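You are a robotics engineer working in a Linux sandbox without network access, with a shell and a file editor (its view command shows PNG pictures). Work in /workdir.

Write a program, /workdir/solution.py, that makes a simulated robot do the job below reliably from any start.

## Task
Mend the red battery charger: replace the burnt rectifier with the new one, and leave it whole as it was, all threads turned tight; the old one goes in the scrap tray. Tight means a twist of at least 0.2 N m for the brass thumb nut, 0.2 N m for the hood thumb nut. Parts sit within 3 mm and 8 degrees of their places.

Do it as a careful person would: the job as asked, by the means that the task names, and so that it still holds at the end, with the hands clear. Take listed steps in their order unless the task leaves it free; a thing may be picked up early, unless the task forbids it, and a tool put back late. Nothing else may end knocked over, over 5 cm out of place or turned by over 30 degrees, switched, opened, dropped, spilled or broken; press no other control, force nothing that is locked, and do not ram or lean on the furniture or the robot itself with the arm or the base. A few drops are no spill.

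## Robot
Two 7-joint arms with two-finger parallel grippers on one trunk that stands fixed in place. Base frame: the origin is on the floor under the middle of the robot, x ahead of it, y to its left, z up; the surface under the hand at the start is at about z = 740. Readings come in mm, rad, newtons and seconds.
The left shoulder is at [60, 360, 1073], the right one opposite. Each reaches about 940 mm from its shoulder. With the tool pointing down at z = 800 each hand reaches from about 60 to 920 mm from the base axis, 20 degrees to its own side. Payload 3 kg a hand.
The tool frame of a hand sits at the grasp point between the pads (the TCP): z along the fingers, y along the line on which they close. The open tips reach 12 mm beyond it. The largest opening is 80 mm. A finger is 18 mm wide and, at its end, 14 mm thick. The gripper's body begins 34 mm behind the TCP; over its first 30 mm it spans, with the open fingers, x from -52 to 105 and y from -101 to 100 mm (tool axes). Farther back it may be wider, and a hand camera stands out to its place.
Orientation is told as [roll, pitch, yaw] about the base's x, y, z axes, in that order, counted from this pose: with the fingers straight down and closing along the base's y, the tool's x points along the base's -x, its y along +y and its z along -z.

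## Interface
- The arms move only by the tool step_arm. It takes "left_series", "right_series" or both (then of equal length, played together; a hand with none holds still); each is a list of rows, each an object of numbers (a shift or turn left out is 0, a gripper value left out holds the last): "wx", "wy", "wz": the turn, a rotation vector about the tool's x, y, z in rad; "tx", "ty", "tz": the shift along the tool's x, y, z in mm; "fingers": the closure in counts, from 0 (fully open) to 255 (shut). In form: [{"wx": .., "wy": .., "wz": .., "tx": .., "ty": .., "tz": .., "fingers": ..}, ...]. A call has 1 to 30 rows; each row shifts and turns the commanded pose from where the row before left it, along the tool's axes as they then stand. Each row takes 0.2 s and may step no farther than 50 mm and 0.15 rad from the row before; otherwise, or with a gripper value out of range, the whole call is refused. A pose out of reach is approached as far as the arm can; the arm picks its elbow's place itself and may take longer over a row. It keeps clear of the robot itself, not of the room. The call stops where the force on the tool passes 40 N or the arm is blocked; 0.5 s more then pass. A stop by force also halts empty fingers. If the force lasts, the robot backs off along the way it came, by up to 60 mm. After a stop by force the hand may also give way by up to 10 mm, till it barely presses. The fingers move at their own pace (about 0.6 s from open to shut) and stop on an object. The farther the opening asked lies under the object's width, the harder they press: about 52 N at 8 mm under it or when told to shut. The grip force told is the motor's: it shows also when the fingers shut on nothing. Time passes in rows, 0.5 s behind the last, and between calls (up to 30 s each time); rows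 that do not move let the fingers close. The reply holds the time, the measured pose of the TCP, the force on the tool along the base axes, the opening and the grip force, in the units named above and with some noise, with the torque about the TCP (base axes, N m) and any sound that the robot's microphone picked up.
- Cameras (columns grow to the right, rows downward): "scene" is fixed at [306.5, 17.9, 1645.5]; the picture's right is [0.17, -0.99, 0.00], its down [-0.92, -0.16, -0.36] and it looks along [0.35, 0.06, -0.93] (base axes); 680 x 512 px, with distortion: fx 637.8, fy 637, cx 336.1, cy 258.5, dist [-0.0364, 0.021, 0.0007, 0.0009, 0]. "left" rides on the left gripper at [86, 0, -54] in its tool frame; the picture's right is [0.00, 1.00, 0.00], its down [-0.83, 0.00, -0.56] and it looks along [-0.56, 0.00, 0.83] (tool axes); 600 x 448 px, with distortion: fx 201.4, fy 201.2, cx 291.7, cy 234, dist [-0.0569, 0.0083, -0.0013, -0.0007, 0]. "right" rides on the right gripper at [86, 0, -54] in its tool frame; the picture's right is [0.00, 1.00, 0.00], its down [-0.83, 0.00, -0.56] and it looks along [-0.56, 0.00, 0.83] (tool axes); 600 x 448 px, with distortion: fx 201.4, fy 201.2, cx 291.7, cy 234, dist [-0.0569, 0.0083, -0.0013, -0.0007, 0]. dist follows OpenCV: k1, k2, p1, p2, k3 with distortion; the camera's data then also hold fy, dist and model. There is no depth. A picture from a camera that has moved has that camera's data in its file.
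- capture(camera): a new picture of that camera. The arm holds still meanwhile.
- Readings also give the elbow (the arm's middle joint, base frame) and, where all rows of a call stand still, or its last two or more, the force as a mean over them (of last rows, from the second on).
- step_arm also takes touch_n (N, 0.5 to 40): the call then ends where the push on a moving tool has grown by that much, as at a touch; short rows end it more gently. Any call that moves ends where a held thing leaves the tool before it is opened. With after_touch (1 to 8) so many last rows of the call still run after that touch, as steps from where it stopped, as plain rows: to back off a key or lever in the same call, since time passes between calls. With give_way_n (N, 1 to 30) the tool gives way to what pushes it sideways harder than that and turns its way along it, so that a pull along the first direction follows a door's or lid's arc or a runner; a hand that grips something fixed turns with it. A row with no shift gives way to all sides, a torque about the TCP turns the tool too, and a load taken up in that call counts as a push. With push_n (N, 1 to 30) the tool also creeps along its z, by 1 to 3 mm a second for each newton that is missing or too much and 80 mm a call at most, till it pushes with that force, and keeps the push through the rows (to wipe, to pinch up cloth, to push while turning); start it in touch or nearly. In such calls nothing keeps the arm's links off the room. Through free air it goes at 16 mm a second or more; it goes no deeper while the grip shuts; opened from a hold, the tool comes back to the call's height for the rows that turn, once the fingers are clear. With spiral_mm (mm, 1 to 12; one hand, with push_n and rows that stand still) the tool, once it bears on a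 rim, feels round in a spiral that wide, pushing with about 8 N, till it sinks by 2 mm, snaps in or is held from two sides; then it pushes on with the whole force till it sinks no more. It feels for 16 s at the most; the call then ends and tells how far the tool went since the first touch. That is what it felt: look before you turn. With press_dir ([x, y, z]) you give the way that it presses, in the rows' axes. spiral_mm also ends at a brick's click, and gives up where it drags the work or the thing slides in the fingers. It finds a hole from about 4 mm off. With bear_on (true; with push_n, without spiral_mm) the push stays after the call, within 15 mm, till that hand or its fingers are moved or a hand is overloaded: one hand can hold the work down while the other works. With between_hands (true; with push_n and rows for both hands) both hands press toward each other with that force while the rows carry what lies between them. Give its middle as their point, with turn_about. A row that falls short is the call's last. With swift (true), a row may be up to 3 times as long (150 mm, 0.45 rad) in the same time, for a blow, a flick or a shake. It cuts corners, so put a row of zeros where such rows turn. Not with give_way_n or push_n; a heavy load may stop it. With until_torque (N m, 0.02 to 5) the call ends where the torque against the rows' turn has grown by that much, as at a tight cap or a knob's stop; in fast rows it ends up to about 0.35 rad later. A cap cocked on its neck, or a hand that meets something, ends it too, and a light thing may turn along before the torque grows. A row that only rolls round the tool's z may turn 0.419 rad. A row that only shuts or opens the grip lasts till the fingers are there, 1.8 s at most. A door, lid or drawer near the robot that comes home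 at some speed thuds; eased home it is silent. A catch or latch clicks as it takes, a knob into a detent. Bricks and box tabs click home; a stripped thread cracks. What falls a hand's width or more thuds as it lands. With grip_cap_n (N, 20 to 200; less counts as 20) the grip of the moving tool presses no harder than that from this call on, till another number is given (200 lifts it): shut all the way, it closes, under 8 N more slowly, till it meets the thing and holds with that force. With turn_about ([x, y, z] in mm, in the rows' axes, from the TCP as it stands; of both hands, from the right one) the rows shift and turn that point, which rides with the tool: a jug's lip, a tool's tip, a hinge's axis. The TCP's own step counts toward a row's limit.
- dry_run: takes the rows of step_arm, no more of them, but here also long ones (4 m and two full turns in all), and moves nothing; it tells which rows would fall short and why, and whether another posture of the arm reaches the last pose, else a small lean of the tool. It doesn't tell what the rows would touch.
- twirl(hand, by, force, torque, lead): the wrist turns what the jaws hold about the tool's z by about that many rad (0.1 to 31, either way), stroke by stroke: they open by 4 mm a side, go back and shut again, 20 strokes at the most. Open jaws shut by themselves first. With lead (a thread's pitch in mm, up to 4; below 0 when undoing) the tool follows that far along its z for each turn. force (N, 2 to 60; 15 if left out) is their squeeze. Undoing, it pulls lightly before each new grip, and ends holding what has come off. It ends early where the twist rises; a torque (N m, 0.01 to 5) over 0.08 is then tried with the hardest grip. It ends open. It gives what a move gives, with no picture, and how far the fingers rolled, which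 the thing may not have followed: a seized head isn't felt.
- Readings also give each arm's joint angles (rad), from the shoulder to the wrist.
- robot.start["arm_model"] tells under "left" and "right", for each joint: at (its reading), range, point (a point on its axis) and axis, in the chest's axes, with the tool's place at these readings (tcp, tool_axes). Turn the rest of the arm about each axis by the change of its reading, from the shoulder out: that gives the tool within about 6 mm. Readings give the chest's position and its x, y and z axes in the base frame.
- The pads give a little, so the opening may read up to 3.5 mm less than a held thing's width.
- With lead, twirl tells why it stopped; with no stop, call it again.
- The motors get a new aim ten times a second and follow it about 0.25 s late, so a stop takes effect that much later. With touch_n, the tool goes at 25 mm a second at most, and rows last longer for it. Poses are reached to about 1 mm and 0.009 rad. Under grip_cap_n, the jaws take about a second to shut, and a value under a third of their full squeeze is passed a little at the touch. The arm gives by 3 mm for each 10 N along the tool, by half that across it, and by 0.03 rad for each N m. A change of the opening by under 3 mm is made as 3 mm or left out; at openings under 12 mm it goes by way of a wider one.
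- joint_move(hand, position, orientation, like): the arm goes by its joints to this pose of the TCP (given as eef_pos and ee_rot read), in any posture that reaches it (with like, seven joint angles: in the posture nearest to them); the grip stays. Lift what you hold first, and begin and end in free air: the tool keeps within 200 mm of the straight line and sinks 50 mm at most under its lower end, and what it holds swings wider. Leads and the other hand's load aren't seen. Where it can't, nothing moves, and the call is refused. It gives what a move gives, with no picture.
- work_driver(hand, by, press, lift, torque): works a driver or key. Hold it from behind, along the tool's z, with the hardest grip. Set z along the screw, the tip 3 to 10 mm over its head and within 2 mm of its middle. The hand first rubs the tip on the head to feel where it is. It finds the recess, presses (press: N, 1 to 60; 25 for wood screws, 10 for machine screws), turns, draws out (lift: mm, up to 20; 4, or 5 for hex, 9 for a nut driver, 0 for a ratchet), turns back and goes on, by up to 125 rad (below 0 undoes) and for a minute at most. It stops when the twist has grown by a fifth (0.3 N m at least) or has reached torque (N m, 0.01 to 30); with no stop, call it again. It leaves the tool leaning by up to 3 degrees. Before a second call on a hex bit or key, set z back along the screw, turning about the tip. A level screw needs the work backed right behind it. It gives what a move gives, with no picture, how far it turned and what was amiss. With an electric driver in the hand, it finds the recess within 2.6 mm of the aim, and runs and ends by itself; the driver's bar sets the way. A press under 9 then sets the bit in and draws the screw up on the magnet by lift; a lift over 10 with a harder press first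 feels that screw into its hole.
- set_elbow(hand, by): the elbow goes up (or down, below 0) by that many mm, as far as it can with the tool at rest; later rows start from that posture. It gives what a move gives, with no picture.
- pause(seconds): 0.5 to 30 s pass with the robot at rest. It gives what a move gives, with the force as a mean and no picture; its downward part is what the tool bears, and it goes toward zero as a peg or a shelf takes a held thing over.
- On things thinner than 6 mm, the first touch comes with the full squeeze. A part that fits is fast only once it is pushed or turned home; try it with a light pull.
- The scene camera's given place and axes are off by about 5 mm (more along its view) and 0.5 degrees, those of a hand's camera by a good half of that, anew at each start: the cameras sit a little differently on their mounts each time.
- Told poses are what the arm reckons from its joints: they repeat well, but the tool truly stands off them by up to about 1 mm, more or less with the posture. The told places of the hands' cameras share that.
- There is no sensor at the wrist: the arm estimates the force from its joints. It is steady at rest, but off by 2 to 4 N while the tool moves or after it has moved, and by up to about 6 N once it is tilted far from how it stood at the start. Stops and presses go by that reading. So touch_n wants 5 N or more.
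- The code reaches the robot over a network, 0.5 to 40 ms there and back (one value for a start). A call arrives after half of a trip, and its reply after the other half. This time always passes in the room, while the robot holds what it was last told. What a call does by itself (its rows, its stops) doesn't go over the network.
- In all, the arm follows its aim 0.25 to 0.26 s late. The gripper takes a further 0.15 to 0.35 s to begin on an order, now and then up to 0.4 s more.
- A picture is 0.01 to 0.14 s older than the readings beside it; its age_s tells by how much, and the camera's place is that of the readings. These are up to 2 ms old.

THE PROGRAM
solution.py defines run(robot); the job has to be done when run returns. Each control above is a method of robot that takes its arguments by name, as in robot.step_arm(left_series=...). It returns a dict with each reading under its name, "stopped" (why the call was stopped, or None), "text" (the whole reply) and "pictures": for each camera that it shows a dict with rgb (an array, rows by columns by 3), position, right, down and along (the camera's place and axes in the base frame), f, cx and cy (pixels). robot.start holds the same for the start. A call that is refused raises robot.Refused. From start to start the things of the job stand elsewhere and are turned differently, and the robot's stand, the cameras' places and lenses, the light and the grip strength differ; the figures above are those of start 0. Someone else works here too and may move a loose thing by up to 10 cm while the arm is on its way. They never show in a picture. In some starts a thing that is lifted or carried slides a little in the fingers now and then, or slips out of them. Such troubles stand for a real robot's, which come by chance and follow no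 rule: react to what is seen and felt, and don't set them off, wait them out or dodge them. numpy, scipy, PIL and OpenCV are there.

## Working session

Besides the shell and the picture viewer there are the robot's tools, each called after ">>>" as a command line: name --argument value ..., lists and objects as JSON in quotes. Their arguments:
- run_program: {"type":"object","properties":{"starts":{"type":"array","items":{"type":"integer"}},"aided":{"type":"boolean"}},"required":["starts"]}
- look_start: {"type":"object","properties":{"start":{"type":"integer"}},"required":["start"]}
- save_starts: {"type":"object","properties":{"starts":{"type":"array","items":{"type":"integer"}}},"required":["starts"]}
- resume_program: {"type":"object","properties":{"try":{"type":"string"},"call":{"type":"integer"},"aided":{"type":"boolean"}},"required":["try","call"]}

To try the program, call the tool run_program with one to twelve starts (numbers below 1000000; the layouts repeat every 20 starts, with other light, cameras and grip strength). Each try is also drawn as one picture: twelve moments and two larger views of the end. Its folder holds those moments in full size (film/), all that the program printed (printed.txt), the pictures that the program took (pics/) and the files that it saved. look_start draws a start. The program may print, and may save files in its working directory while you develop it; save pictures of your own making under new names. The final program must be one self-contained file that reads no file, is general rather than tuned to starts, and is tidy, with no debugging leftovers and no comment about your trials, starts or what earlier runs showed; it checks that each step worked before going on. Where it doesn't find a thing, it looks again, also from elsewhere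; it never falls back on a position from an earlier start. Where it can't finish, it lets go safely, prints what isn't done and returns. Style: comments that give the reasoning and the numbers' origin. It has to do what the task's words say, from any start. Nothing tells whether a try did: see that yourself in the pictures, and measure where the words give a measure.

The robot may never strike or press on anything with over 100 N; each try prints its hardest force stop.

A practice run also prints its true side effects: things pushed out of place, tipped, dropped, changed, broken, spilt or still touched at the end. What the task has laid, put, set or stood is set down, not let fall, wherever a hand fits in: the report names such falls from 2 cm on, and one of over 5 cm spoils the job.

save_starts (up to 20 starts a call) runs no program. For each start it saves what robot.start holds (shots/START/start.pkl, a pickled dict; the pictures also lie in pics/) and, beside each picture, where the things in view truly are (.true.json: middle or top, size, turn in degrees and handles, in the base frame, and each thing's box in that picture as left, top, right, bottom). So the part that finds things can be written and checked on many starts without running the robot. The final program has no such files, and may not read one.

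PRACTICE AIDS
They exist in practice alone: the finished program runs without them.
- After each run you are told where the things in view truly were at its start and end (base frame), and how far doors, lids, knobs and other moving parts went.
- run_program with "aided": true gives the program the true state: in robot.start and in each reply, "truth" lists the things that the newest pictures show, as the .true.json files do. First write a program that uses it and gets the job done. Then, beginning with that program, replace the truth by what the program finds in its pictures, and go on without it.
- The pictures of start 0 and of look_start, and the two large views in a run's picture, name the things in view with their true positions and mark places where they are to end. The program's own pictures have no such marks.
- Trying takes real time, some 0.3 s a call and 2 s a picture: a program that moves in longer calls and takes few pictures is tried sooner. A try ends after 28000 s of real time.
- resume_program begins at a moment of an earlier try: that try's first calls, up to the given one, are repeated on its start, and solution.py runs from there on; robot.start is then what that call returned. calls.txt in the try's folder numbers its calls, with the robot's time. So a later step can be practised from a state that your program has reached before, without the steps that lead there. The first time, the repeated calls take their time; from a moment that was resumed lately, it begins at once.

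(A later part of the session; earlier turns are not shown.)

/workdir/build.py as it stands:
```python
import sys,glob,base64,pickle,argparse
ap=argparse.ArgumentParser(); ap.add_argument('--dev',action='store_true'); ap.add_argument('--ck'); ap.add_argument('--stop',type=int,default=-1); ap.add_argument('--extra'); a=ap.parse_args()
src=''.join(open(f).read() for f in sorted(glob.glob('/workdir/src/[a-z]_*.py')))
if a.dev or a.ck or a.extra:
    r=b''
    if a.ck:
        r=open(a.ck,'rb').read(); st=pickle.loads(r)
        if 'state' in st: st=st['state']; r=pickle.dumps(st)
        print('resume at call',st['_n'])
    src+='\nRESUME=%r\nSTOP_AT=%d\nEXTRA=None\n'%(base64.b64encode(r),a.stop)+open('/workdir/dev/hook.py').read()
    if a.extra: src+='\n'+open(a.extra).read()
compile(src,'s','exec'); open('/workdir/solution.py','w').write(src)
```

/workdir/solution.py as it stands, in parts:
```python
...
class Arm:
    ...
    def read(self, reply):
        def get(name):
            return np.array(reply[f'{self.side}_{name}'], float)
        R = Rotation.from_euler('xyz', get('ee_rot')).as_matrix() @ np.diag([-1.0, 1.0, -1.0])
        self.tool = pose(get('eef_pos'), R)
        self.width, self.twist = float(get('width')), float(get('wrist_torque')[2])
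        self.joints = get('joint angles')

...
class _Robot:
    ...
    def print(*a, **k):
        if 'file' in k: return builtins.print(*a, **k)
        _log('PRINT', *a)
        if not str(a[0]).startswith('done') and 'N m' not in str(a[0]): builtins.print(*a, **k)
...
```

>>> run_program --starts '[100,101,102,103,104,105,106,107,108,109,110,111]'

```text
start 100: the program ran to its end; ended at 993 s after 540 calls; force stops 0; side effects: none; picture: runs/027_start100/film.png
truly, at the start (base frame, mm): new rectifier middle [723.0, -65.0, 762.0], turned -90.0 degrees; charger hood middle [673.0, 120.0, 816.0], turned -90.0 degrees; hood thumb nut middle [631.0, 190.0, 846.0], turned -90.0 degrees; hood thumb nut middle [715.0, 50.0, 846.0], turned -90.0 degrees; scrap top [621.0, -65.0, 753.0], turned -90.0 degrees; lead plate pack middle [638.0, -208.0, 803.0], turned -90.0 degrees; charger chassis middle [667.0, 120.0, 801.0], turned -90.0 degrees; lead plate pack middle [638.0, -270.0, 803.0], turned -90.0 degrees; scrap tray middle [621.0, -65.0, 759.0], turned -90.0 degrees; lead plate pack middle [638.0, -332.0, 803.0], turned -90.0 degrees; repair board middle [673.0, 100.0, 750.0], turned -90.0 degrees; lead plate pack middle [758.0, -208.0, 803.0], turned -90.0 degrees; plate stand middle [698.0, -270.0, 751.0], turned -90.0 degrees; lead plate pack middle [758.0, -270.0, 803.0], turned -90.0 degrees; folded blue t-shirt middle [741.0, 528.0, 769.0], turned -89.0 degrees; lead plate pack middle [758.0, -332.0, 803.0], turned -90.0 degrees
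truly, at the end (base frame, mm): charger hood middle [672.0, 122.0, 816.0], turned -89.0 degrees; hood thumb nut middle [630.0, 190.0, 846.0], turned 48.0 degrees; hood thumb nut middle [715.0, 51.0, 846.0], turned -125.0 degrees; burnt rectifier middle [623.0, -66.0, 763.0], turned -44.0 degrees; scrap top [621.0, -64.0, 753.0], turned -90.0 degrees; six-cell battery case middle [658.0, -535.0, 786.0], turned -90.0 degrees; lead plate pack middle [638.0, -332.0, 803.0], turned -90.0 degrees; lead link middle [618.0, -711.0, 751.0], turned 0.0 degrees; lead plate pack middle [638.0, -270.0, 803.0], turned -90.0 degrees; folded blue t-shirt middle [741.0, 528.0, 769.0], turned -89.0 degrees
steps done 18 real 1285 s

start 101: the program ran to its end; ended at 1072 s after 586 calls; force stops 0; side effects: none; picture: runs/027_start101/film.png
truly, at the start (base frame, mm): new rectifier middle [673.0, -65.0, 762.0], turned -90.0 degrees; charger hood middle [623.0, 120.0, 816.0], turned -90.0 degrees; hood thumb nut middle [581.0, 190.0, 846.0], turned -90.0 degrees; hood thumb nut middle [665.0, 50.0, 846.0], turned -90.0 degrees; scrap top [571.0, -65.0, 753.0], turned -90.0 degrees; lead plate pack middle [588.0, -208.0, 803.0], turned -90.0 degrees; lead plate pack middle [588.0, -270.0, 803.0], turned -90.0 degrees; lead plate pack middle [588.0, -332.0, 803.0], turned -90.0 degrees; lead plate pack middle [708.0, -208.0, 803.0], turned -90.0 degrees; scrap tray middle [571.0, -65.0, 759.0], turned -90.0 degrees; lead plate pack middle [708.0, -270.0, 803.0], turned -90.0 degrees; plate stand middle [648.0, -270.0, 751.0], turned -90.0 degrees; lead plate pack middle [708.0, -332.0, 803.0], turned -90.0 degrees; charger chassis middle [617.0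, 120.0, 801.0], turned -90.0 degrees; repair board middle [623.0, 100.0, 750.0], turned -90.0 degrees; folded blue t-shirt middle [691.0, 528.0, 769.0], turned -89.0 degrees
truly, at the end (base frame, mm): charger hood middle [620.0, 118.0, 816.0], turned -90.0 degrees; hood thumb nut middle [580.0, 189.0, 846.0], turned 40.0 degrees; hood thumb nut middle [663.0, 49.0, 846.0], turned 125.0 degrees; burnt rectifier middle [572.0, -64.0, 763.0], turned -45.0 degrees; scrap top [571.0, -65.0, 753.0], turned -90.0 degrees; six-cell battery case middle [608.0, -535.0, 786.0], turned -90.0 degrees; lead plate pack middle [588.0, -332.0, 803.0], turned -90.0 degrees; folded blue t-shirt middle [691.0, 528.0, 769.0], turned -89.0 degrees; lead link middle [568.0, -711.0, 751.0], turned 0.0 degrees; lead plate pack middle [588.0, -270.0, 803.0], turned -90.0 degrees; folded blue t-shirt middle [698.0, 531.0, 749.0], turned -91.0 degrees; lead link middle [568.0, -754.0, 751.0], turned 0.0 degrees; lead plate pack middle [708.0, -332.0, 803.0], turned -90.0 degrees
steps done 18 real 1431 s

start 102: the program ran to its end; ended at 1018 s after 556 calls; force stops 0; side effects: none; picture: runs/027_start102/film.png
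truly, at the start (base frame, mm): new rectifier middle [723.0, -65.0, 762.0], turned -90.0 degrees; charger hood middle [673.0, 120.0, 816.0], turned -90.0 degrees; hood thumb nut middle [631.0, 190.0, 846.0], turned -90.0 degrees; hood thumb nut middle [715.0, 50.0, 846.0], turned -90.0 degrees; scrap top [621.0, -65.0, 753.0], turned -90.0 degrees; lead plate pack middle [638.0, -208.0, 803.0], turned -90.0 degrees; lead plate pack middle [638.0, -270.0, 803.0], turned -90.0 degrees; lead plate pack middle [638.0, -332.0, 803.0], turned -90.0 degrees; lead plate pack middle [758.0, -208.0, 803.0], turned -90.0 degrees; lead plate pack middle [758.0, -270.0, 803.0], turned -90.0 degrees; plate stand middle [698.0, -270.0, 751.0], turned -90.0 degrees; lead plate pack middle [758.0, -332.0, 803.0], turned -90.0 degrees; scrap tray middle [621.0, -65.0, 759.0], turned -90.0 degrees; charger chassis middle [667.0, 120.0, 801.0], turned -90.0 degrees; six-cell battery case middle [658.0, -535.0, 786.0], turned -90.0 degrees; repair board middle [673.0, 100.0, 750.0], turned -90.0 degrees
truly, at the end (base frame, mm): charger hood middle [672.0, 120.0, 816.0], turned -90.0 degrees; hood thumb nut middle [630.0, 190.0, 846.0], turned 48.0 degrees; hood thumb nut middle [714.0, 49.0, 846.0], turned -45.0 degrees; burnt rectifier middle [618.0, -65.0, 763.0], turned -135.0 degrees; scrap top [621.0, -65.0, 753.0], turned -90.0 degrees; six-cell battery case middle [658.0, -535.0, 786.0], turned -90.0 degrees; lead plate pack middle [638.0, -332.0, 803.0], turned -90.0 degrees; lead link middle [618.0, -711.0, 751.0], turned 0.0 degrees; lead plate pack middle [638.0, -270.0, 803.0], turned -90.0 degrees; folded blue t-shirt middle [742.0, 528.0, 769.0], turned -89.0 degrees
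steps done 18 real 1363 s

start 103: the program ran to its end; ended at 1017 s after 551 calls; force stops 0; side effects: none; picture: runs/027_start103/film.png
truly, at the start (base frame, mm): new rectifier middle [673.0, -115.0, 762.0], turned -90.0 degrees; charger hood middle [623.0, 70.0, 816.0], turned -90.0 degrees; hood thumb nut middle [581.0, 140.0, 846.0], turned -90.0 degrees; hood thumb nut middle [665.0, 0.0, 846.0], turned -90.0 degrees; scrap top [571.0, -115.0, 753.0], turned -90.0 degrees; lead plate pack middle [588.0, -258.0, 803.0], turned -90.0 degrees; lead plate pack middle [588.0, -320.0, 803.0], turned -90.0 degrees; lead plate pack middle [708.0, -258.0, 803.0], turned -90.0 degrees; lead plate pack middle [708.0, -320.0, 803.0], turned -90.0 degrees; lead plate pack middle [588.0, -382.0, 803.0], turned -90.0 degrees; charger chassis middle [617.0, 70.0, 801.0], turned -90.0 degrees; lead plate pack middle [708.0, -382.0, 803.0], turned -90.0 degrees; plate stand middle [648.0, -320.0, 751.0], turned -90.0 degrees; scrap tray middle [571.0, -115.0, 759.0], turned -90.0 degrees; repair board middle [623.0, 50.0, 750.0], turned -90.0 degrees; folded blue t-shirt middle [691.0, 478.0, 769.0], turned -89.0 degrees
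truly, at the end (base frame, mm): charger hood middle [624.0, 70.0, 816.0], turned -89.0 degrees; hood thumb nut middle [581.0, 141.0, 846.0], turned 52.0 degrees; hood thumb nut middle [666.0, 1.0, 846.0], turned -42.0 degrees; burnt rectifier middle [569.0, -114.0, 763.0], turned -45.0 degrees; scrap top [571.0, -114.0, 753.0], turned -90.0 degrees; lead plate pack middle [588.0, -382.0, 803.0], turned -90.0 degrees; six-cell battery case middle [608.0, -585.0, 786.0], turned -90.0 degrees; lead plate pack middle [588.0, -320.0, 803.0], turned -90.0 degrees; folded blue t-shirt middle [691.0, 478.0, 769.0], turned -89.0 degrees; lead plate pack middle [588.0, -258.0, 803.0], turned -90.0 degrees; folded blue t-shirt middle [698.0, 481.0, 749.0], turned -91.0 degrees; lead plate pack middle [708.0, -382.0, 803.0], turned -90.0 degrees; lead link middle [568.0, -761.0, 751.0], turned 0.0 degrees; plate stand middle [648.0, -320.0, 751.0], turned -90.0 degrees
steps done 18 real 1374 s

start 104: the program ran to its end; ended at 1068 s after 599 calls; force stops 0; side effects: none; picture: runs/027_start104/film.png
truly, at the start (base frame, mm): new rectifier middle [673.0, -65.0, 762.0], turned -90.0 degrees; charger hood middle [623.0, 120.0, 816.0], turned -90.0 degrees; hood thumb nut middle [581.0, 190.0, 846.0], turned -90.0 degrees; hood thumb nut middle [665.0, 50.0, 846.0], turned -90.0 degrees; scrap top [571.0, -65.0, 753.0], turned -90.0 degrees; lead plate pack middle [588.0, -208.0, 803.0], turned -90.0 degrees; lead plate pack middle [588.0, -270.0, 803.0], turned -90.0 degrees; lead plate pack middle [588.0, -332.0, 803.0], turned -90.0 degrees; lead plate pack middle [708.0, -208.0, 803.0], turned -90.0 degrees; lead plate pack middle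 [708.0, -270.0, 803.0], turned -90.0 degrees; scrap tray middle [571.0, -65.0, 759.0], turned -90.0 degrees; charger chassis middle [617.0, 120.0, 801.0], turned -90.0 degrees; plate stand middle [648.0, -270.0, 751.0], turned -90.0 degrees; lead plate pack middle [708.0, -332.0, 803.0], turned -90.0 degrees; repair board middle [623.0, 100.0, 750.0], turned -90.0 degrees; folded blue t-shirt middle [691.0, 528.0, 769.0], turned -89.0 degrees
truly, at the end (base frame, mm): charger hood middle [621.0, 122.0, 816.0], turned -90.0 degrees; hood thumb nut middle [579.0, 191.0, 846.0], turned 46.0 degrees; hood thumb nut middle [664.0, 51.0, 846.0], turned 139.0 degrees; burnt rectifier middle [571.0, -64.0, 763.0], turned -134.0 degrees; scrap top [570.0, -65.0, 753.0], turned -90.0 degrees; six-cell battery case middle [608.0, -535.0, 786.0], turned -90.0 degrees; lead plate pack middle [588.0, -332.0, 803.0], turned -90.0 degrees; folded blue t-shirt middle [691.0, 528.0, 769.0], turned -89.0 degrees; lead link middle [568.0, -711.0, 751.0], turned 0.0 degrees; lead plate pack middle [588.0, -270.0, 803.0], turned -90.0 degrees; folded blue t-shirt middle [698.0, 531.0, 749.0], turned -91.0 degrees; lead link middle [568.0, -754.0, 751.0], turned 0.0 degrees; lead plate pack middle [708.0, -332.0, 803.0], turned -90.0 degrees
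steps done 18 real 1436 s

start 105: the program ran to its end; ended at 1072 s after 583 calls; force stops 0; side effects: none; picture: runs/027_start105/film.png
truly, at the start (base frame, mm): new rectifier middle [773.0, -15.0, 762.0], turned -90.0 degrees; charger hood middle [723.0, 170.0, 816.0], turned -90.0 degrees; hood thumb nut middle [681.0, 240.0, 846.0], turned -90.0 degrees; hood thumb nut middle [765.0, 100.0, 846.0], turned -90.0 degrees; scrap top [671.0, -15.0, 753.0], turned -90.0 degrees; lead plate pack middle [688.0, -220.0, 803.0], turned -90.0 degrees; lead plate pack middle [688.0, -158.0, 803.0], turned -90.0 degrees; lead plate pack middle [688.0, -282.0, 803.0], turned -90.0 degrees; lead plate pack middle [808.0, -220.0, 803.0], turned -90.0 degrees; lead plate pack middle [808.0, -158.0, 803.0], turned -90.0 degrees; lead plate pack middle [808.0, -282.0, 803.0], turned -90.0 degrees; plate stand middle [748.0, -220.0, 751.0], turned -90.0 degrees; scrap tray middle [671.0, -15.0, 759.0], turned -90.0 degrees; charger chassis middle [717.0, 170.0, 801.0], turned -90.0 degrees; six-cell battery case middle [708.0, -485.0, 786.0], turned -90.0 degrees; folded blue t-shirt middle [791.0, 578.0, 769.0], turned -89.0 degrees
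truly, at the end (base frame, mm): charger hood middle [723.0, 172.0, 816.0], turned -91.0 degrees; hood thumb nut middle [681.0, 242.0, 846.0], turned 48.0 degrees; hood thumb nut middle [764.0, 101.0, 846.0], turned -46.0 degrees; burnt rectifier middle [671.0, -17.0, 763.0], turned -45.0 degrees; scrap top [671.0, -14.0, 753.0], turned -90.0 degrees; six-cell battery case middle [708.0, -485.0, 786.0], turned -90.0 degrees; lead link middle [668.0, -661.0, 751.0], turned 0.0 degrees
the brass nut slipped out of the fingers
steps done 18 real 1494 s

start 106: the program ran to its end; ended at 983 s after 544 calls; force stops 0; side effects: none; picture: runs/027_start106/film.png
truly, at the start (base frame, mm): new rectifier middle [673.0, -115.0, 762.0], turned -90.0 degrees; charger hood middle [623.0, 70.0, 816.0], turned -90.0 degrees; hood thumb nut middle [581.0, 140.0, 846.0], turned -90.0 degrees; hood thumb nut middle [665.0, 0.0, 846.0], turned -90.0 degrees; scrap top [571.0, -115.0, 753.0], turned -90.0 degrees; lead plate pack middle [588.0, -258.0, 803.0], turned -90.0 degrees; lead plate pack middle [708.0, -258.0, 803.0], turned -90.0 degrees; lead plate pack middle [588.0, -320.0, 803.0], turned -90.0 degrees; scrap tray middle [571.0, -115.0, 759.0], turned -90.0 degrees; lead plate pack middle [708.0, -320.0, 803.0], turned -90.0 degrees; lead plate pack middle [588.0, -382.0, 803.0], turned -90.0 degrees; plate stand middle [648.0, -320.0, 751.0], turned -90.0 degrees; lead plate pack middle [708.0, -382.0, 803.0], turned -90.0 degrees; folded blue t-shirt middle [692.0, 478.0, 769.0], turned -89.0 degrees; charger chassis middle [617.0, 70.0, 801.0], turned -90.0 degrees; folded blue t-shirt middle [699.0, 481.0, 749.0], turned -91.0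 degrees
truly, at the end (base frame, mm): charger hood middle [623.0, 70.0, 816.0], turned -91.0 degrees; hood thumb nut middle [581.0, 140.0, 846.0], turned -123.0 degrees; hood thumb nut middle [664.0, 0.0, 846.0], turned 156.0 degrees; burnt rectifier middle [571.0, -116.0, 763.0], turned -135.0 degrees; scrap top [571.0, -115.0, 753.0], turned -90.0 degrees; lead plate pack middle [588.0, -382.0, 803.0], turned -90.0 degrees; six-cell battery case middle [608.0, -585.0, 786.0], turned -90.0 degrees; lead plate pack middle [588.0, -320.0, 803.0], turned -90.0 degrees; folded blue t-shirt middle [692.0, 478.0, 769.0], turned -89.0 degrees; lead plate pack middle [588.0, -258.0, 803.0], turned -90.0 degrees; folded blue t-shirt middle [699.0, 481.0, 749.0], turned -91.0 degrees; lead plate pack middle [708.0, -382.0, 803.0], turned -90.0 degrees; lead link middle [568.0, -761.0, 751.0], turned 0.0 degrees; plate stand middle [648.0, -320.0, 751.0], turned -90.0 degrees
steps done 18 real 1232 s

start 107: the program ran to its end; ended at 990 s after 564 calls; force stops 0; side effects: none; picture: runs/027_start107/film.png
truly, at the start (base frame, mm): new rectifier middle [673.0, -165.0, 762.0], turned -90.0 degrees; charger hood middle [623.0, 20.0, 816.0], turned -90.0 degrees; hood thumb nut middle [581.0, 90.0, 846.0], turned -90.0 degrees; hood thumb nut middle [665.0, -50.0, 846.0], turned -90.0 degrees; scrap top [571.0, -165.0, 753.0], turned -90.0 degrees; charger chassis middle [617.0, 20.0, 801.0], turned -90.0 degrees; lead plate pack middle [588.0, -308.0, 803.0], turned -90.0 degrees; lead plate pack middle [588.0, -370.0, 803.0], turned -90.0 degrees; scrap tray middle [571.0, -165.0, 759.0], turned -90.0 degrees; lead plate pack middle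 [588.0, -432.0, 803.0], turned -90.0 degrees; folded blue t-shirt middle [691.0, 428.0, 769.0], turned -89.0 degrees; repair board middle [623.0, 0.0, 750.0], turned -90.0 degrees; folded blue t-shirt middle [699.0, 431.0, 749.0], turned -91.0 degrees; lead plate pack middle [708.0, -308.0, 803.0], turned -90.0 degrees; lead plate pack middle [708.0, -370.0, 803.0], turned -90.0 degrees; plate stand middle [648.0, -370.0, 751.0], turned -90.0 degrees
truly, at the end (base frame, mm): new rectifier middle [623.0, -16.0, 790.0], turned -90.0 degrees; charger hood middle [622.0, 20.0, 816.0], turned -90.0 degrees; hood thumb nut middle [581.0, 90.0, 846.0], turned -150.0 degrees; hood thumb nut middle [663.0, -51.0, 846.0], turned 129.0 degrees; burnt rectifier middle [571.0, -166.0, 763.0], turned -135.0 degrees; scrap top [571.0, -165.0, 753.0], turned -90.0 degrees; lead plate pack middle [588.0, -432.0, 803.0], turned -90.0 degrees; lead plate pack middle [588.0, -370.0, 803.0], turned -90.0 degrees; six-cell battery case middle [608.0, -635.0, 786.0], turned -90.0 degrees; lead plate pack middle [588.0, -308.0, 803.0], turned -90.0 degrees; folded blue t-shirt middle [691.0, 428.0, 769.0], turned -89.0 degrees; lead plate pack middle [708.0, -432.0, 803.0], turned -90.0 degrees; plate stand middle [648.0, -370.0, 751.0], turned -90.0 degrees; folded blue t-shirt middle [699.0, 431.0, 749.0], turned -91.0 degrees; lead plate pack middle [708.0, -370.0, 803.0], turned -90.0 degrees
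steps done 18 real 1376 s

start 108: the program ran to its end; ended at 1042 s after 572 calls; force stops 0; side effects: none; picture: runs/027_start108/film.png
truly, at the start (base frame, mm): new rectifier middle [773.0, -65.0, 762.0], turned -90.0 degrees; charger hood middle [723.0, 120.0, 816.0], turned -90.0 degrees; hood thumb nut middle [681.0, 190.0, 846.0], turned -90.0 degrees; hood thumb nut middle [765.0, 50.0, 846.0], turned -90.0 degrees; scrap top [671.0, -65.0, 753.0], turned -90.0 degrees; lead plate pack middle [688.0, -208.0, 803.0], turned -90.0 degrees; lead plate pack middle [688.0, -270.0, 803.0], turned -90.0 degrees; lead plate pack middle [688.0, -332.0, 803.0], turned -90.0 degrees; charger chassis middle [717.0, 120.0, 801.0], turned -90.0 degrees; scrap tray middle [671.0, -65.0, 759.0], turned -90.0 degrees; lead plate pack middle [808.0, -208.0, 803.0], turned -90.0 degrees; lead plate pack middle [808.0, -270.0, 803.0], turned -90.0 degrees; plate stand middle [748.0, -270.0, 751.0], turned -90.0 degrees; lead plate pack middle [808.0, -332.0, 803.0], turned -90.0 degrees; repair board middle [723.0, 100.0, 750.0], turned -90.0 degrees
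truly, at the end (base frame, mm): charger hood middle [724.0, 121.0, 816.0], turned -91.0 degrees; hood thumb nut middle [682.0, 190.0, 846.0], turned 39.0 degrees; hood thumb nut middle [765.0, 50.0, 846.0], turned 135.0 degrees; burnt rectifier middle [669.0, -66.0, 763.0], turned -135.0 degrees; scrap top [672.0, -65.0, 753.0], turned -90.0 degrees; six-cell battery case middle [708.0, -535.0, 786.0], turned -90.0 degrees; lead plate pack middle [688.0, -332.0, 803.0], turned -90.0 degrees
steps done 18 real 1417 s

start 109: the program ran to its end; ended at 1077 s after 611 calls; force stops 0; side effects: none; picture: runs/027_start109/film.png
truly, at the start (base frame, mm): new rectifier middle [723.0, -65.0, 762.0], turned -90.0 degrees; charger hood middle [673.0, 120.0, 816.0], turned -90.0 degrees; hood thumb nut middle [631.0, 190.0, 846.0], turned -90.0 degrees; hood thumb nut middle [715.0, 50.0, 846.0], turned -90.0 degrees; scrap top [621.0, -65.0, 753.0], turned -90.0 degrees; lead plate pack middle [638.0, -208.0, 803.0], turned -90.0 degrees; lead plate pack middle [758.0, -208.0, 803.0], turned -90.0 degrees; lead plate pack middle [638.0, -270.0, 803.0], turned -90.0 degrees; lead plate pack middle [758.0, -270.0, 803.0], turned -90.0 degrees; lead plate pack middle [638.0, -332.0, 803.0], turned -90.0 degrees; lead plate pack middle [758.0, -332.0, 803.0], turned -90.0 degrees; scrap tray middle [621.0, -65.0, 759.0], turned -90.0 degrees; plate stand middle [698.0, -270.0, 751.0], turned -90.0 degrees; folded blue t-shirt middle [741.0, 528.0, 769.0], turned -89.0 degrees; charger chassis middle [667.0, 120.0, 801.0], turned -90.0 degrees; folded blue t-shirt middle [748.0, 531.0, 749.0], turned -91.0 degrees
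truly, at the end (base frame, mm): charger hood middle [672.0, 121.0, 816.0], turned -90.0 degrees; hood thumb nut middle [630.0, 190.0, 846.0], turned 50.0 degrees; hood thumb nut middle [715.0, 50.0, 846.0], turned 121.0 degrees; burnt rectifier middle [618.0, -65.0, 763.0], turned -45.0 degrees; scrap top [621.0, -65.0, 753.0], turned -90.0 degrees; six-cell battery case middle [658.0, -535.0, 786.0], turned -90.0 degrees; lead plate pack middle [638.0, -332.0, 803.0], turned -90.0 degrees; lead link middle [618.0, -711.0, 751.0], turned 0.0 degrees; lead plate pack middle [638.0, -270.0, 803.0], turned -90.0 degrees; folded blue t-shirt middle [741.0, 528.0, 769.0], turned -89.0 degrees
steps done 18 real 1482 s

start 110: the program ran to its end; ended at 1000 s after 555 calls; force stops 0; side effects: none; picture: runs/027_start110/film.png
truly, at the start (base frame, mm): new rectifier middle [673.0, -165.0, 762.0], turned -90.0 degrees; charger hood middle [623.0, 20.0, 816.0], turned -90.0 degrees; hood thumb nut middle [581.0, 90.0, 846.0], turned -90.0 degrees; hood thumb nut middle [665.0, -50.0, 846.0], turned -90.0 degrees; scrap top [571.0, -165.0, 753.0], turned -90.0 degrees; charger chassis middle [617.0, 20.0, 801.0], turned -90.0 degrees; lead plate pack middle [708.0, -308.0, 803.0], turned -90.0 degrees; lead plate pack middle [588.0, -308.0, 803.0], turned -90.0 degrees; lead plate pack middle [708.0, -370.0, 803.0], turned -90.0 degrees; lead plate pack middle [588.0, -370.0, 803.0], turned -90.0 degrees; scrap tray middle [571.0, -165.0, 759.0], turned -90.0 degrees; repair board middle [623.0, 0.0, 750.0], turned -90.0 degrees; lead plate pack middle [708.0, -432.0, 803.0], turned -90.0 degrees; lead plate pack middle [588.0, -432.0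, 803.0], turned -90.0 degrees; plate stand middle [648.0, -370.0, 751.0], turned -90.0 degrees; folded blue t-shirt middle [691.0, 428.0, 769.0], turned -89.0 degrees
truly, at the end (base frame, mm): new rectifier middle [622.0, -16.0, 790.0], turned -90.0 degrees; charger hood middle [624.0, 19.0, 816.0], turned -90.0 degrees; hood thumb nut middle [581.0, 90.0, 846.0], turned -128.0 degrees; hood thumb nut middle [665.0, -50.0, 846.0], turned 142.0 degrees; burnt rectifier middle [572.0, -165.0, 763.0], turned -135.0 degrees; scrap top [571.0, -164.0, 753.0], turned -90.0 degrees; lead plate pack middle [588.0, -432.0, 803.0], turned -90.0 degrees; lead plate pack middle [588.0, -370.0, 803.0], turned -90.0 degrees; six-cell battery case middle [608.0, -635.0, 786.0], turned -90.0 degrees; lead plate pack middle [588.0, -308.0, 803.0], turned -90.0 degrees; folded blue t-shirt middle [691.0, 428.0, 769.0], turned -89.0 degrees; lead plate pack middle [708.0, -432.0, 803.0], turned -90.0 degrees; plate stand middle [648.0, -370.0, 751.0], turned -90.0 degrees; folded blue t-shirt middle [699.0, 431.0, 749.0], turned -91.0 degrees; lead plate pack middle [708.0, -370.0, 803.0], turned -90.0 degrees
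steps done 18 real 1315 s

start 111: the program ran to its end; ended at 1018 s after 547 calls; force stops 0; side effects: none; picture: runs/027_start111/film.png
truly, at the start (base frame, mm): new rectifier middle [673.0, -165.0, 762.0], turned -90.0 degrees; charger hood middle [623.0, 20.0, 816.0], turned -90.0 degrees; hood thumb nut middle [581.0, 90.0, 846.0], turned -90.0 degrees; hood thumb nut middle [665.0, -50.0, 846.0], turned -90.0 degrees; scrap top [571.0, -165.0, 753.0], turned -90.0 degrees; lead plate pack middle [588.0, -308.0, 803.0], turned -90.0 degrees; lead plate pack middle [588.0, -370.0, 803.0], turned -90.0 degrees; lead plate pack middle [708.0, -308.0, 803.0], turned -90.0 degrees; lead plate pack middle [708.0, -370.0, 803.0], turned -90.0 degrees; lead plate pack middle [588.0, -432.0, 803.0], turned -90.0 degrees; lead plate pack middle [708.0, -432.0, 803.0], turned -90.0 degrees; plate stand middle [648.0, -370.0, 751.0], turned -90.0 degrees; charger chassis middle [617.0, 20.0, 801.0], turned -90.0 degrees; scrap tray middle [571.0, -165.0, 759.0], turned -90.0 degrees; folded blue t-shirt middle [691.0, 428.0, 769.0], turned -89.0 degrees; repair board middle [623.0, 0.0, 750.0], turned -90.0 degrees
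truly, at the end (base frame, mm): new rectifier middle [622.0, -18.0, 790.0], turned -90.0 degrees; charger hood middle [623.0, 18.0, 816.0], turned -90.0 degrees; hood thumb nut middle [581.0, 88.0, 846.0], turned -132.0 degrees; hood thumb nut middle [664.0, -53.0, 846.0], turned 136.0 degrees; burnt rectifier middle [570.0, -165.0, 763.0], turned -135.0 degrees; scrap top [571.0, -165.0, 753.0], turned -90.0 degrees; lead plate pack middle [588.0, -432.0, 803.0], turned -90.0 degrees; lead plate pack middle [588.0, -370.0, 803.0], turned -90.0 degrees; six-cell battery case middle [608.0, -635.0, 786.0], turned -90.0 degrees; lead plate pack middle [588.0, -308.0, 803.0], turned -90.0 degrees; folded blue t-shirt middle [691.0, 428.0, 769.0], turned -89.0 degrees; lead plate pack middle [708.0, -432.0, 803.0], turned -90.0 degrees; plate stand middle [648.0, -370.0, 751.0], turned -90.0 degrees; folded blue t-shirt middle [699.0, 431.0, 749.0], turned -91.0 degrees; lead plate pack middle [708.0, -370.0, 803.0], turned -90.0 degrees
steps done 18 real 1450 s
```

```bash
cd /workdir; for r in runs/027_*; do echo -n "$r "; grep -h "N m" $r/log.txt | grep PRINT | grep -o "0\.[0-9]* N" | tr '\n' ' '; echo -n " search:"; grep -c "> search" $r/log.txt; done; ls runs/027_start105 | grep -v "pkl"; cat runs/027_start105/printed.txt | tail -8
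```

```text
runs/027_start100 0.38 N 0.38 N 0.38 N  search:0
runs/027_start101 0.38 N 0.37 N 0.44 N  search:1
runs/027_start102 0.38 N 0.41 N 0.41 N  search:0
runs/027_start103 0.44 N 0.41 N 0.41 N  search:0
runs/027_start104 0.45 N 0.43 N 0.41 N  search:0
runs/027_start105 0.38 N 0.39 N 0.36 N  search:1
runs/027_start106 0.36 N 0.36 N 0.40 N  search:0
runs/027_start107 0.40 N 0.38 N 0.54 N  search:0
runs/027_start108 0.39 N 0.37 N 0.38 N  search:0
runs/027_start109 0.38 N 0.48 N 0.38 N  search:0
runs/027_start110 0.44 N 0.37 N 0.38 N  search:0
runs/027_start111 0.40 N 0.40 N 0.38 N  search:0
calls.txt
film
film.png
log.txt
pics
printed.txt
solution.py
the brass nut slipped out of the fingers
steps done 18 real 1494 s
```

View /workdir/runs/027_start105/film.png

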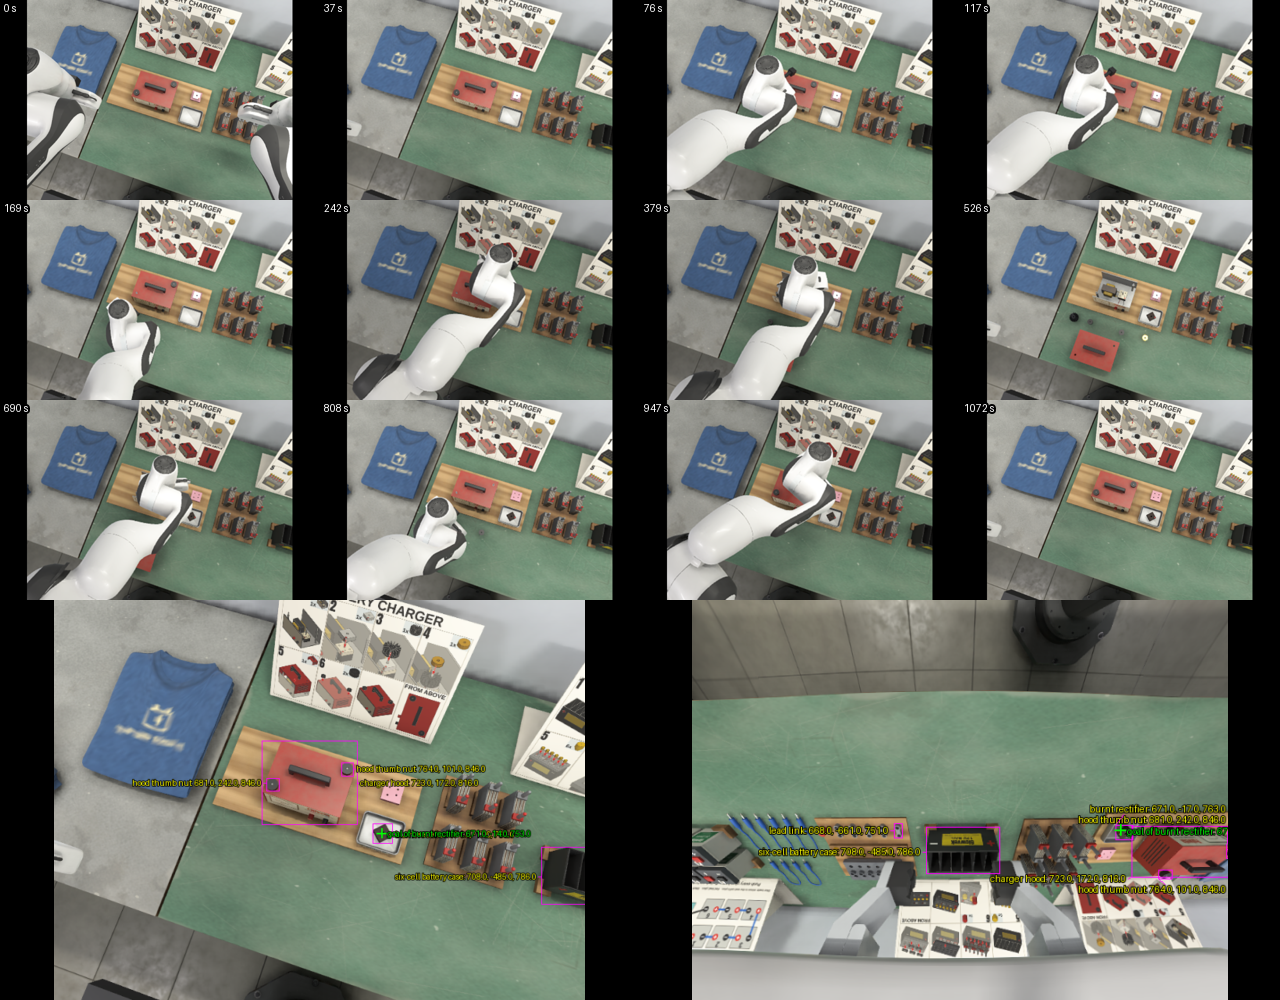

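```bash
cd /workdir && cp -r src tmp/src_027 && python build.py && cp solution.py tmp/before.py && awk 'length>118 {print FILENAME":"FNR": "length}' src/*.py; python - <<'E'
import ast,re
s=open('/workdir/solution.py').read(); t=ast.parse(s)
names=[n.name for n in ast.walk(t) if isinstance(n,(ast.FunctionDef,ast.ClassDef))]
for n in t.body:
    if isinstance(n,ast.Assign):
        names+=[x.id for x in ast.walk(n.targets[0]) if isinstance(x,ast.Name)]
for n in names:
    if len(re.findall(r'\b'+n+r'\b',s))<2: print('unused',n)
for f in ast.walk(t):
    if isinstance(f,ast.FunctionDef):
        st={x.id for x in ast.walk(f) if isinstance(x,ast.Name) and isinstance(x.ctx,ast.Store)}|{a.arg for a in f.args.args}
        ld={x.id for x in ast.walk(f) if isinstance(x,ast.Name) and isinstance(x.ctx,ast.Load)}
        u=st-ld-{'_','self'}
        if u: print(f.name,u)
print([f.name for f in ast.walk(t) if isinstance(f,ast.FunctionDef) and not ast.get_docstring(f)])
attrs={x.attr for x in ast.walk(t) if isinstance(x,ast.Attribute) and isinstance(x.ctx,ast.Store)}
print(attrs-{x.attr for x in ast.walk(t) if isinstance(x,ast.Attribute) and isinstance(x.ctx,ast.Load)})
E
```

```text
src/d_kit.py:35: 119
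src/f_arm.py:32: 121
src/g_job.py:104: 124
src/g_job.py:116: 121
src/g_job.py:157: 128
src/g_job.py:270: 126
src/g_job.py:307: 123
src/g_job.py:343: 124
src/g_job.py:404: 127
src/g_job.py:538: 120
src/g_job.py:677: 130
['pose', 'turn', 'at', 'tilt_of', 'angle_between', 'wrap', 'norm', 'grid', 'line', 'flanks', 'block', 'moved', 'outline', 'stud_model', 'ramp', 'make_parts', 'slab', 'hand_points', 'lifted', 'jaws', 'run', '__init__', 'project', 'pick', 'colour', 'facing', '__init__', 'likeliest', '__init__', 'cells', 'height', 'in_sight', '__init__', 'read', 'sync', 'heading', 'unwound', 'reaches', 'go', 'shift', 'rise', 'twisted', 'look', '__init__', 'steps', 'mend', 'other', 'use', 'travel', 'survey', 'note_seats', 'find_tray', 'find_new', 'refind_charger', 'ground', 'free_spot', 'take', 'hold', 'let_go', 'park', 'scrap', 'in_tray', 'check_tray', 'on_thread', 'undo', 'fasten', 'misses', 'get', 'place']
set()
```

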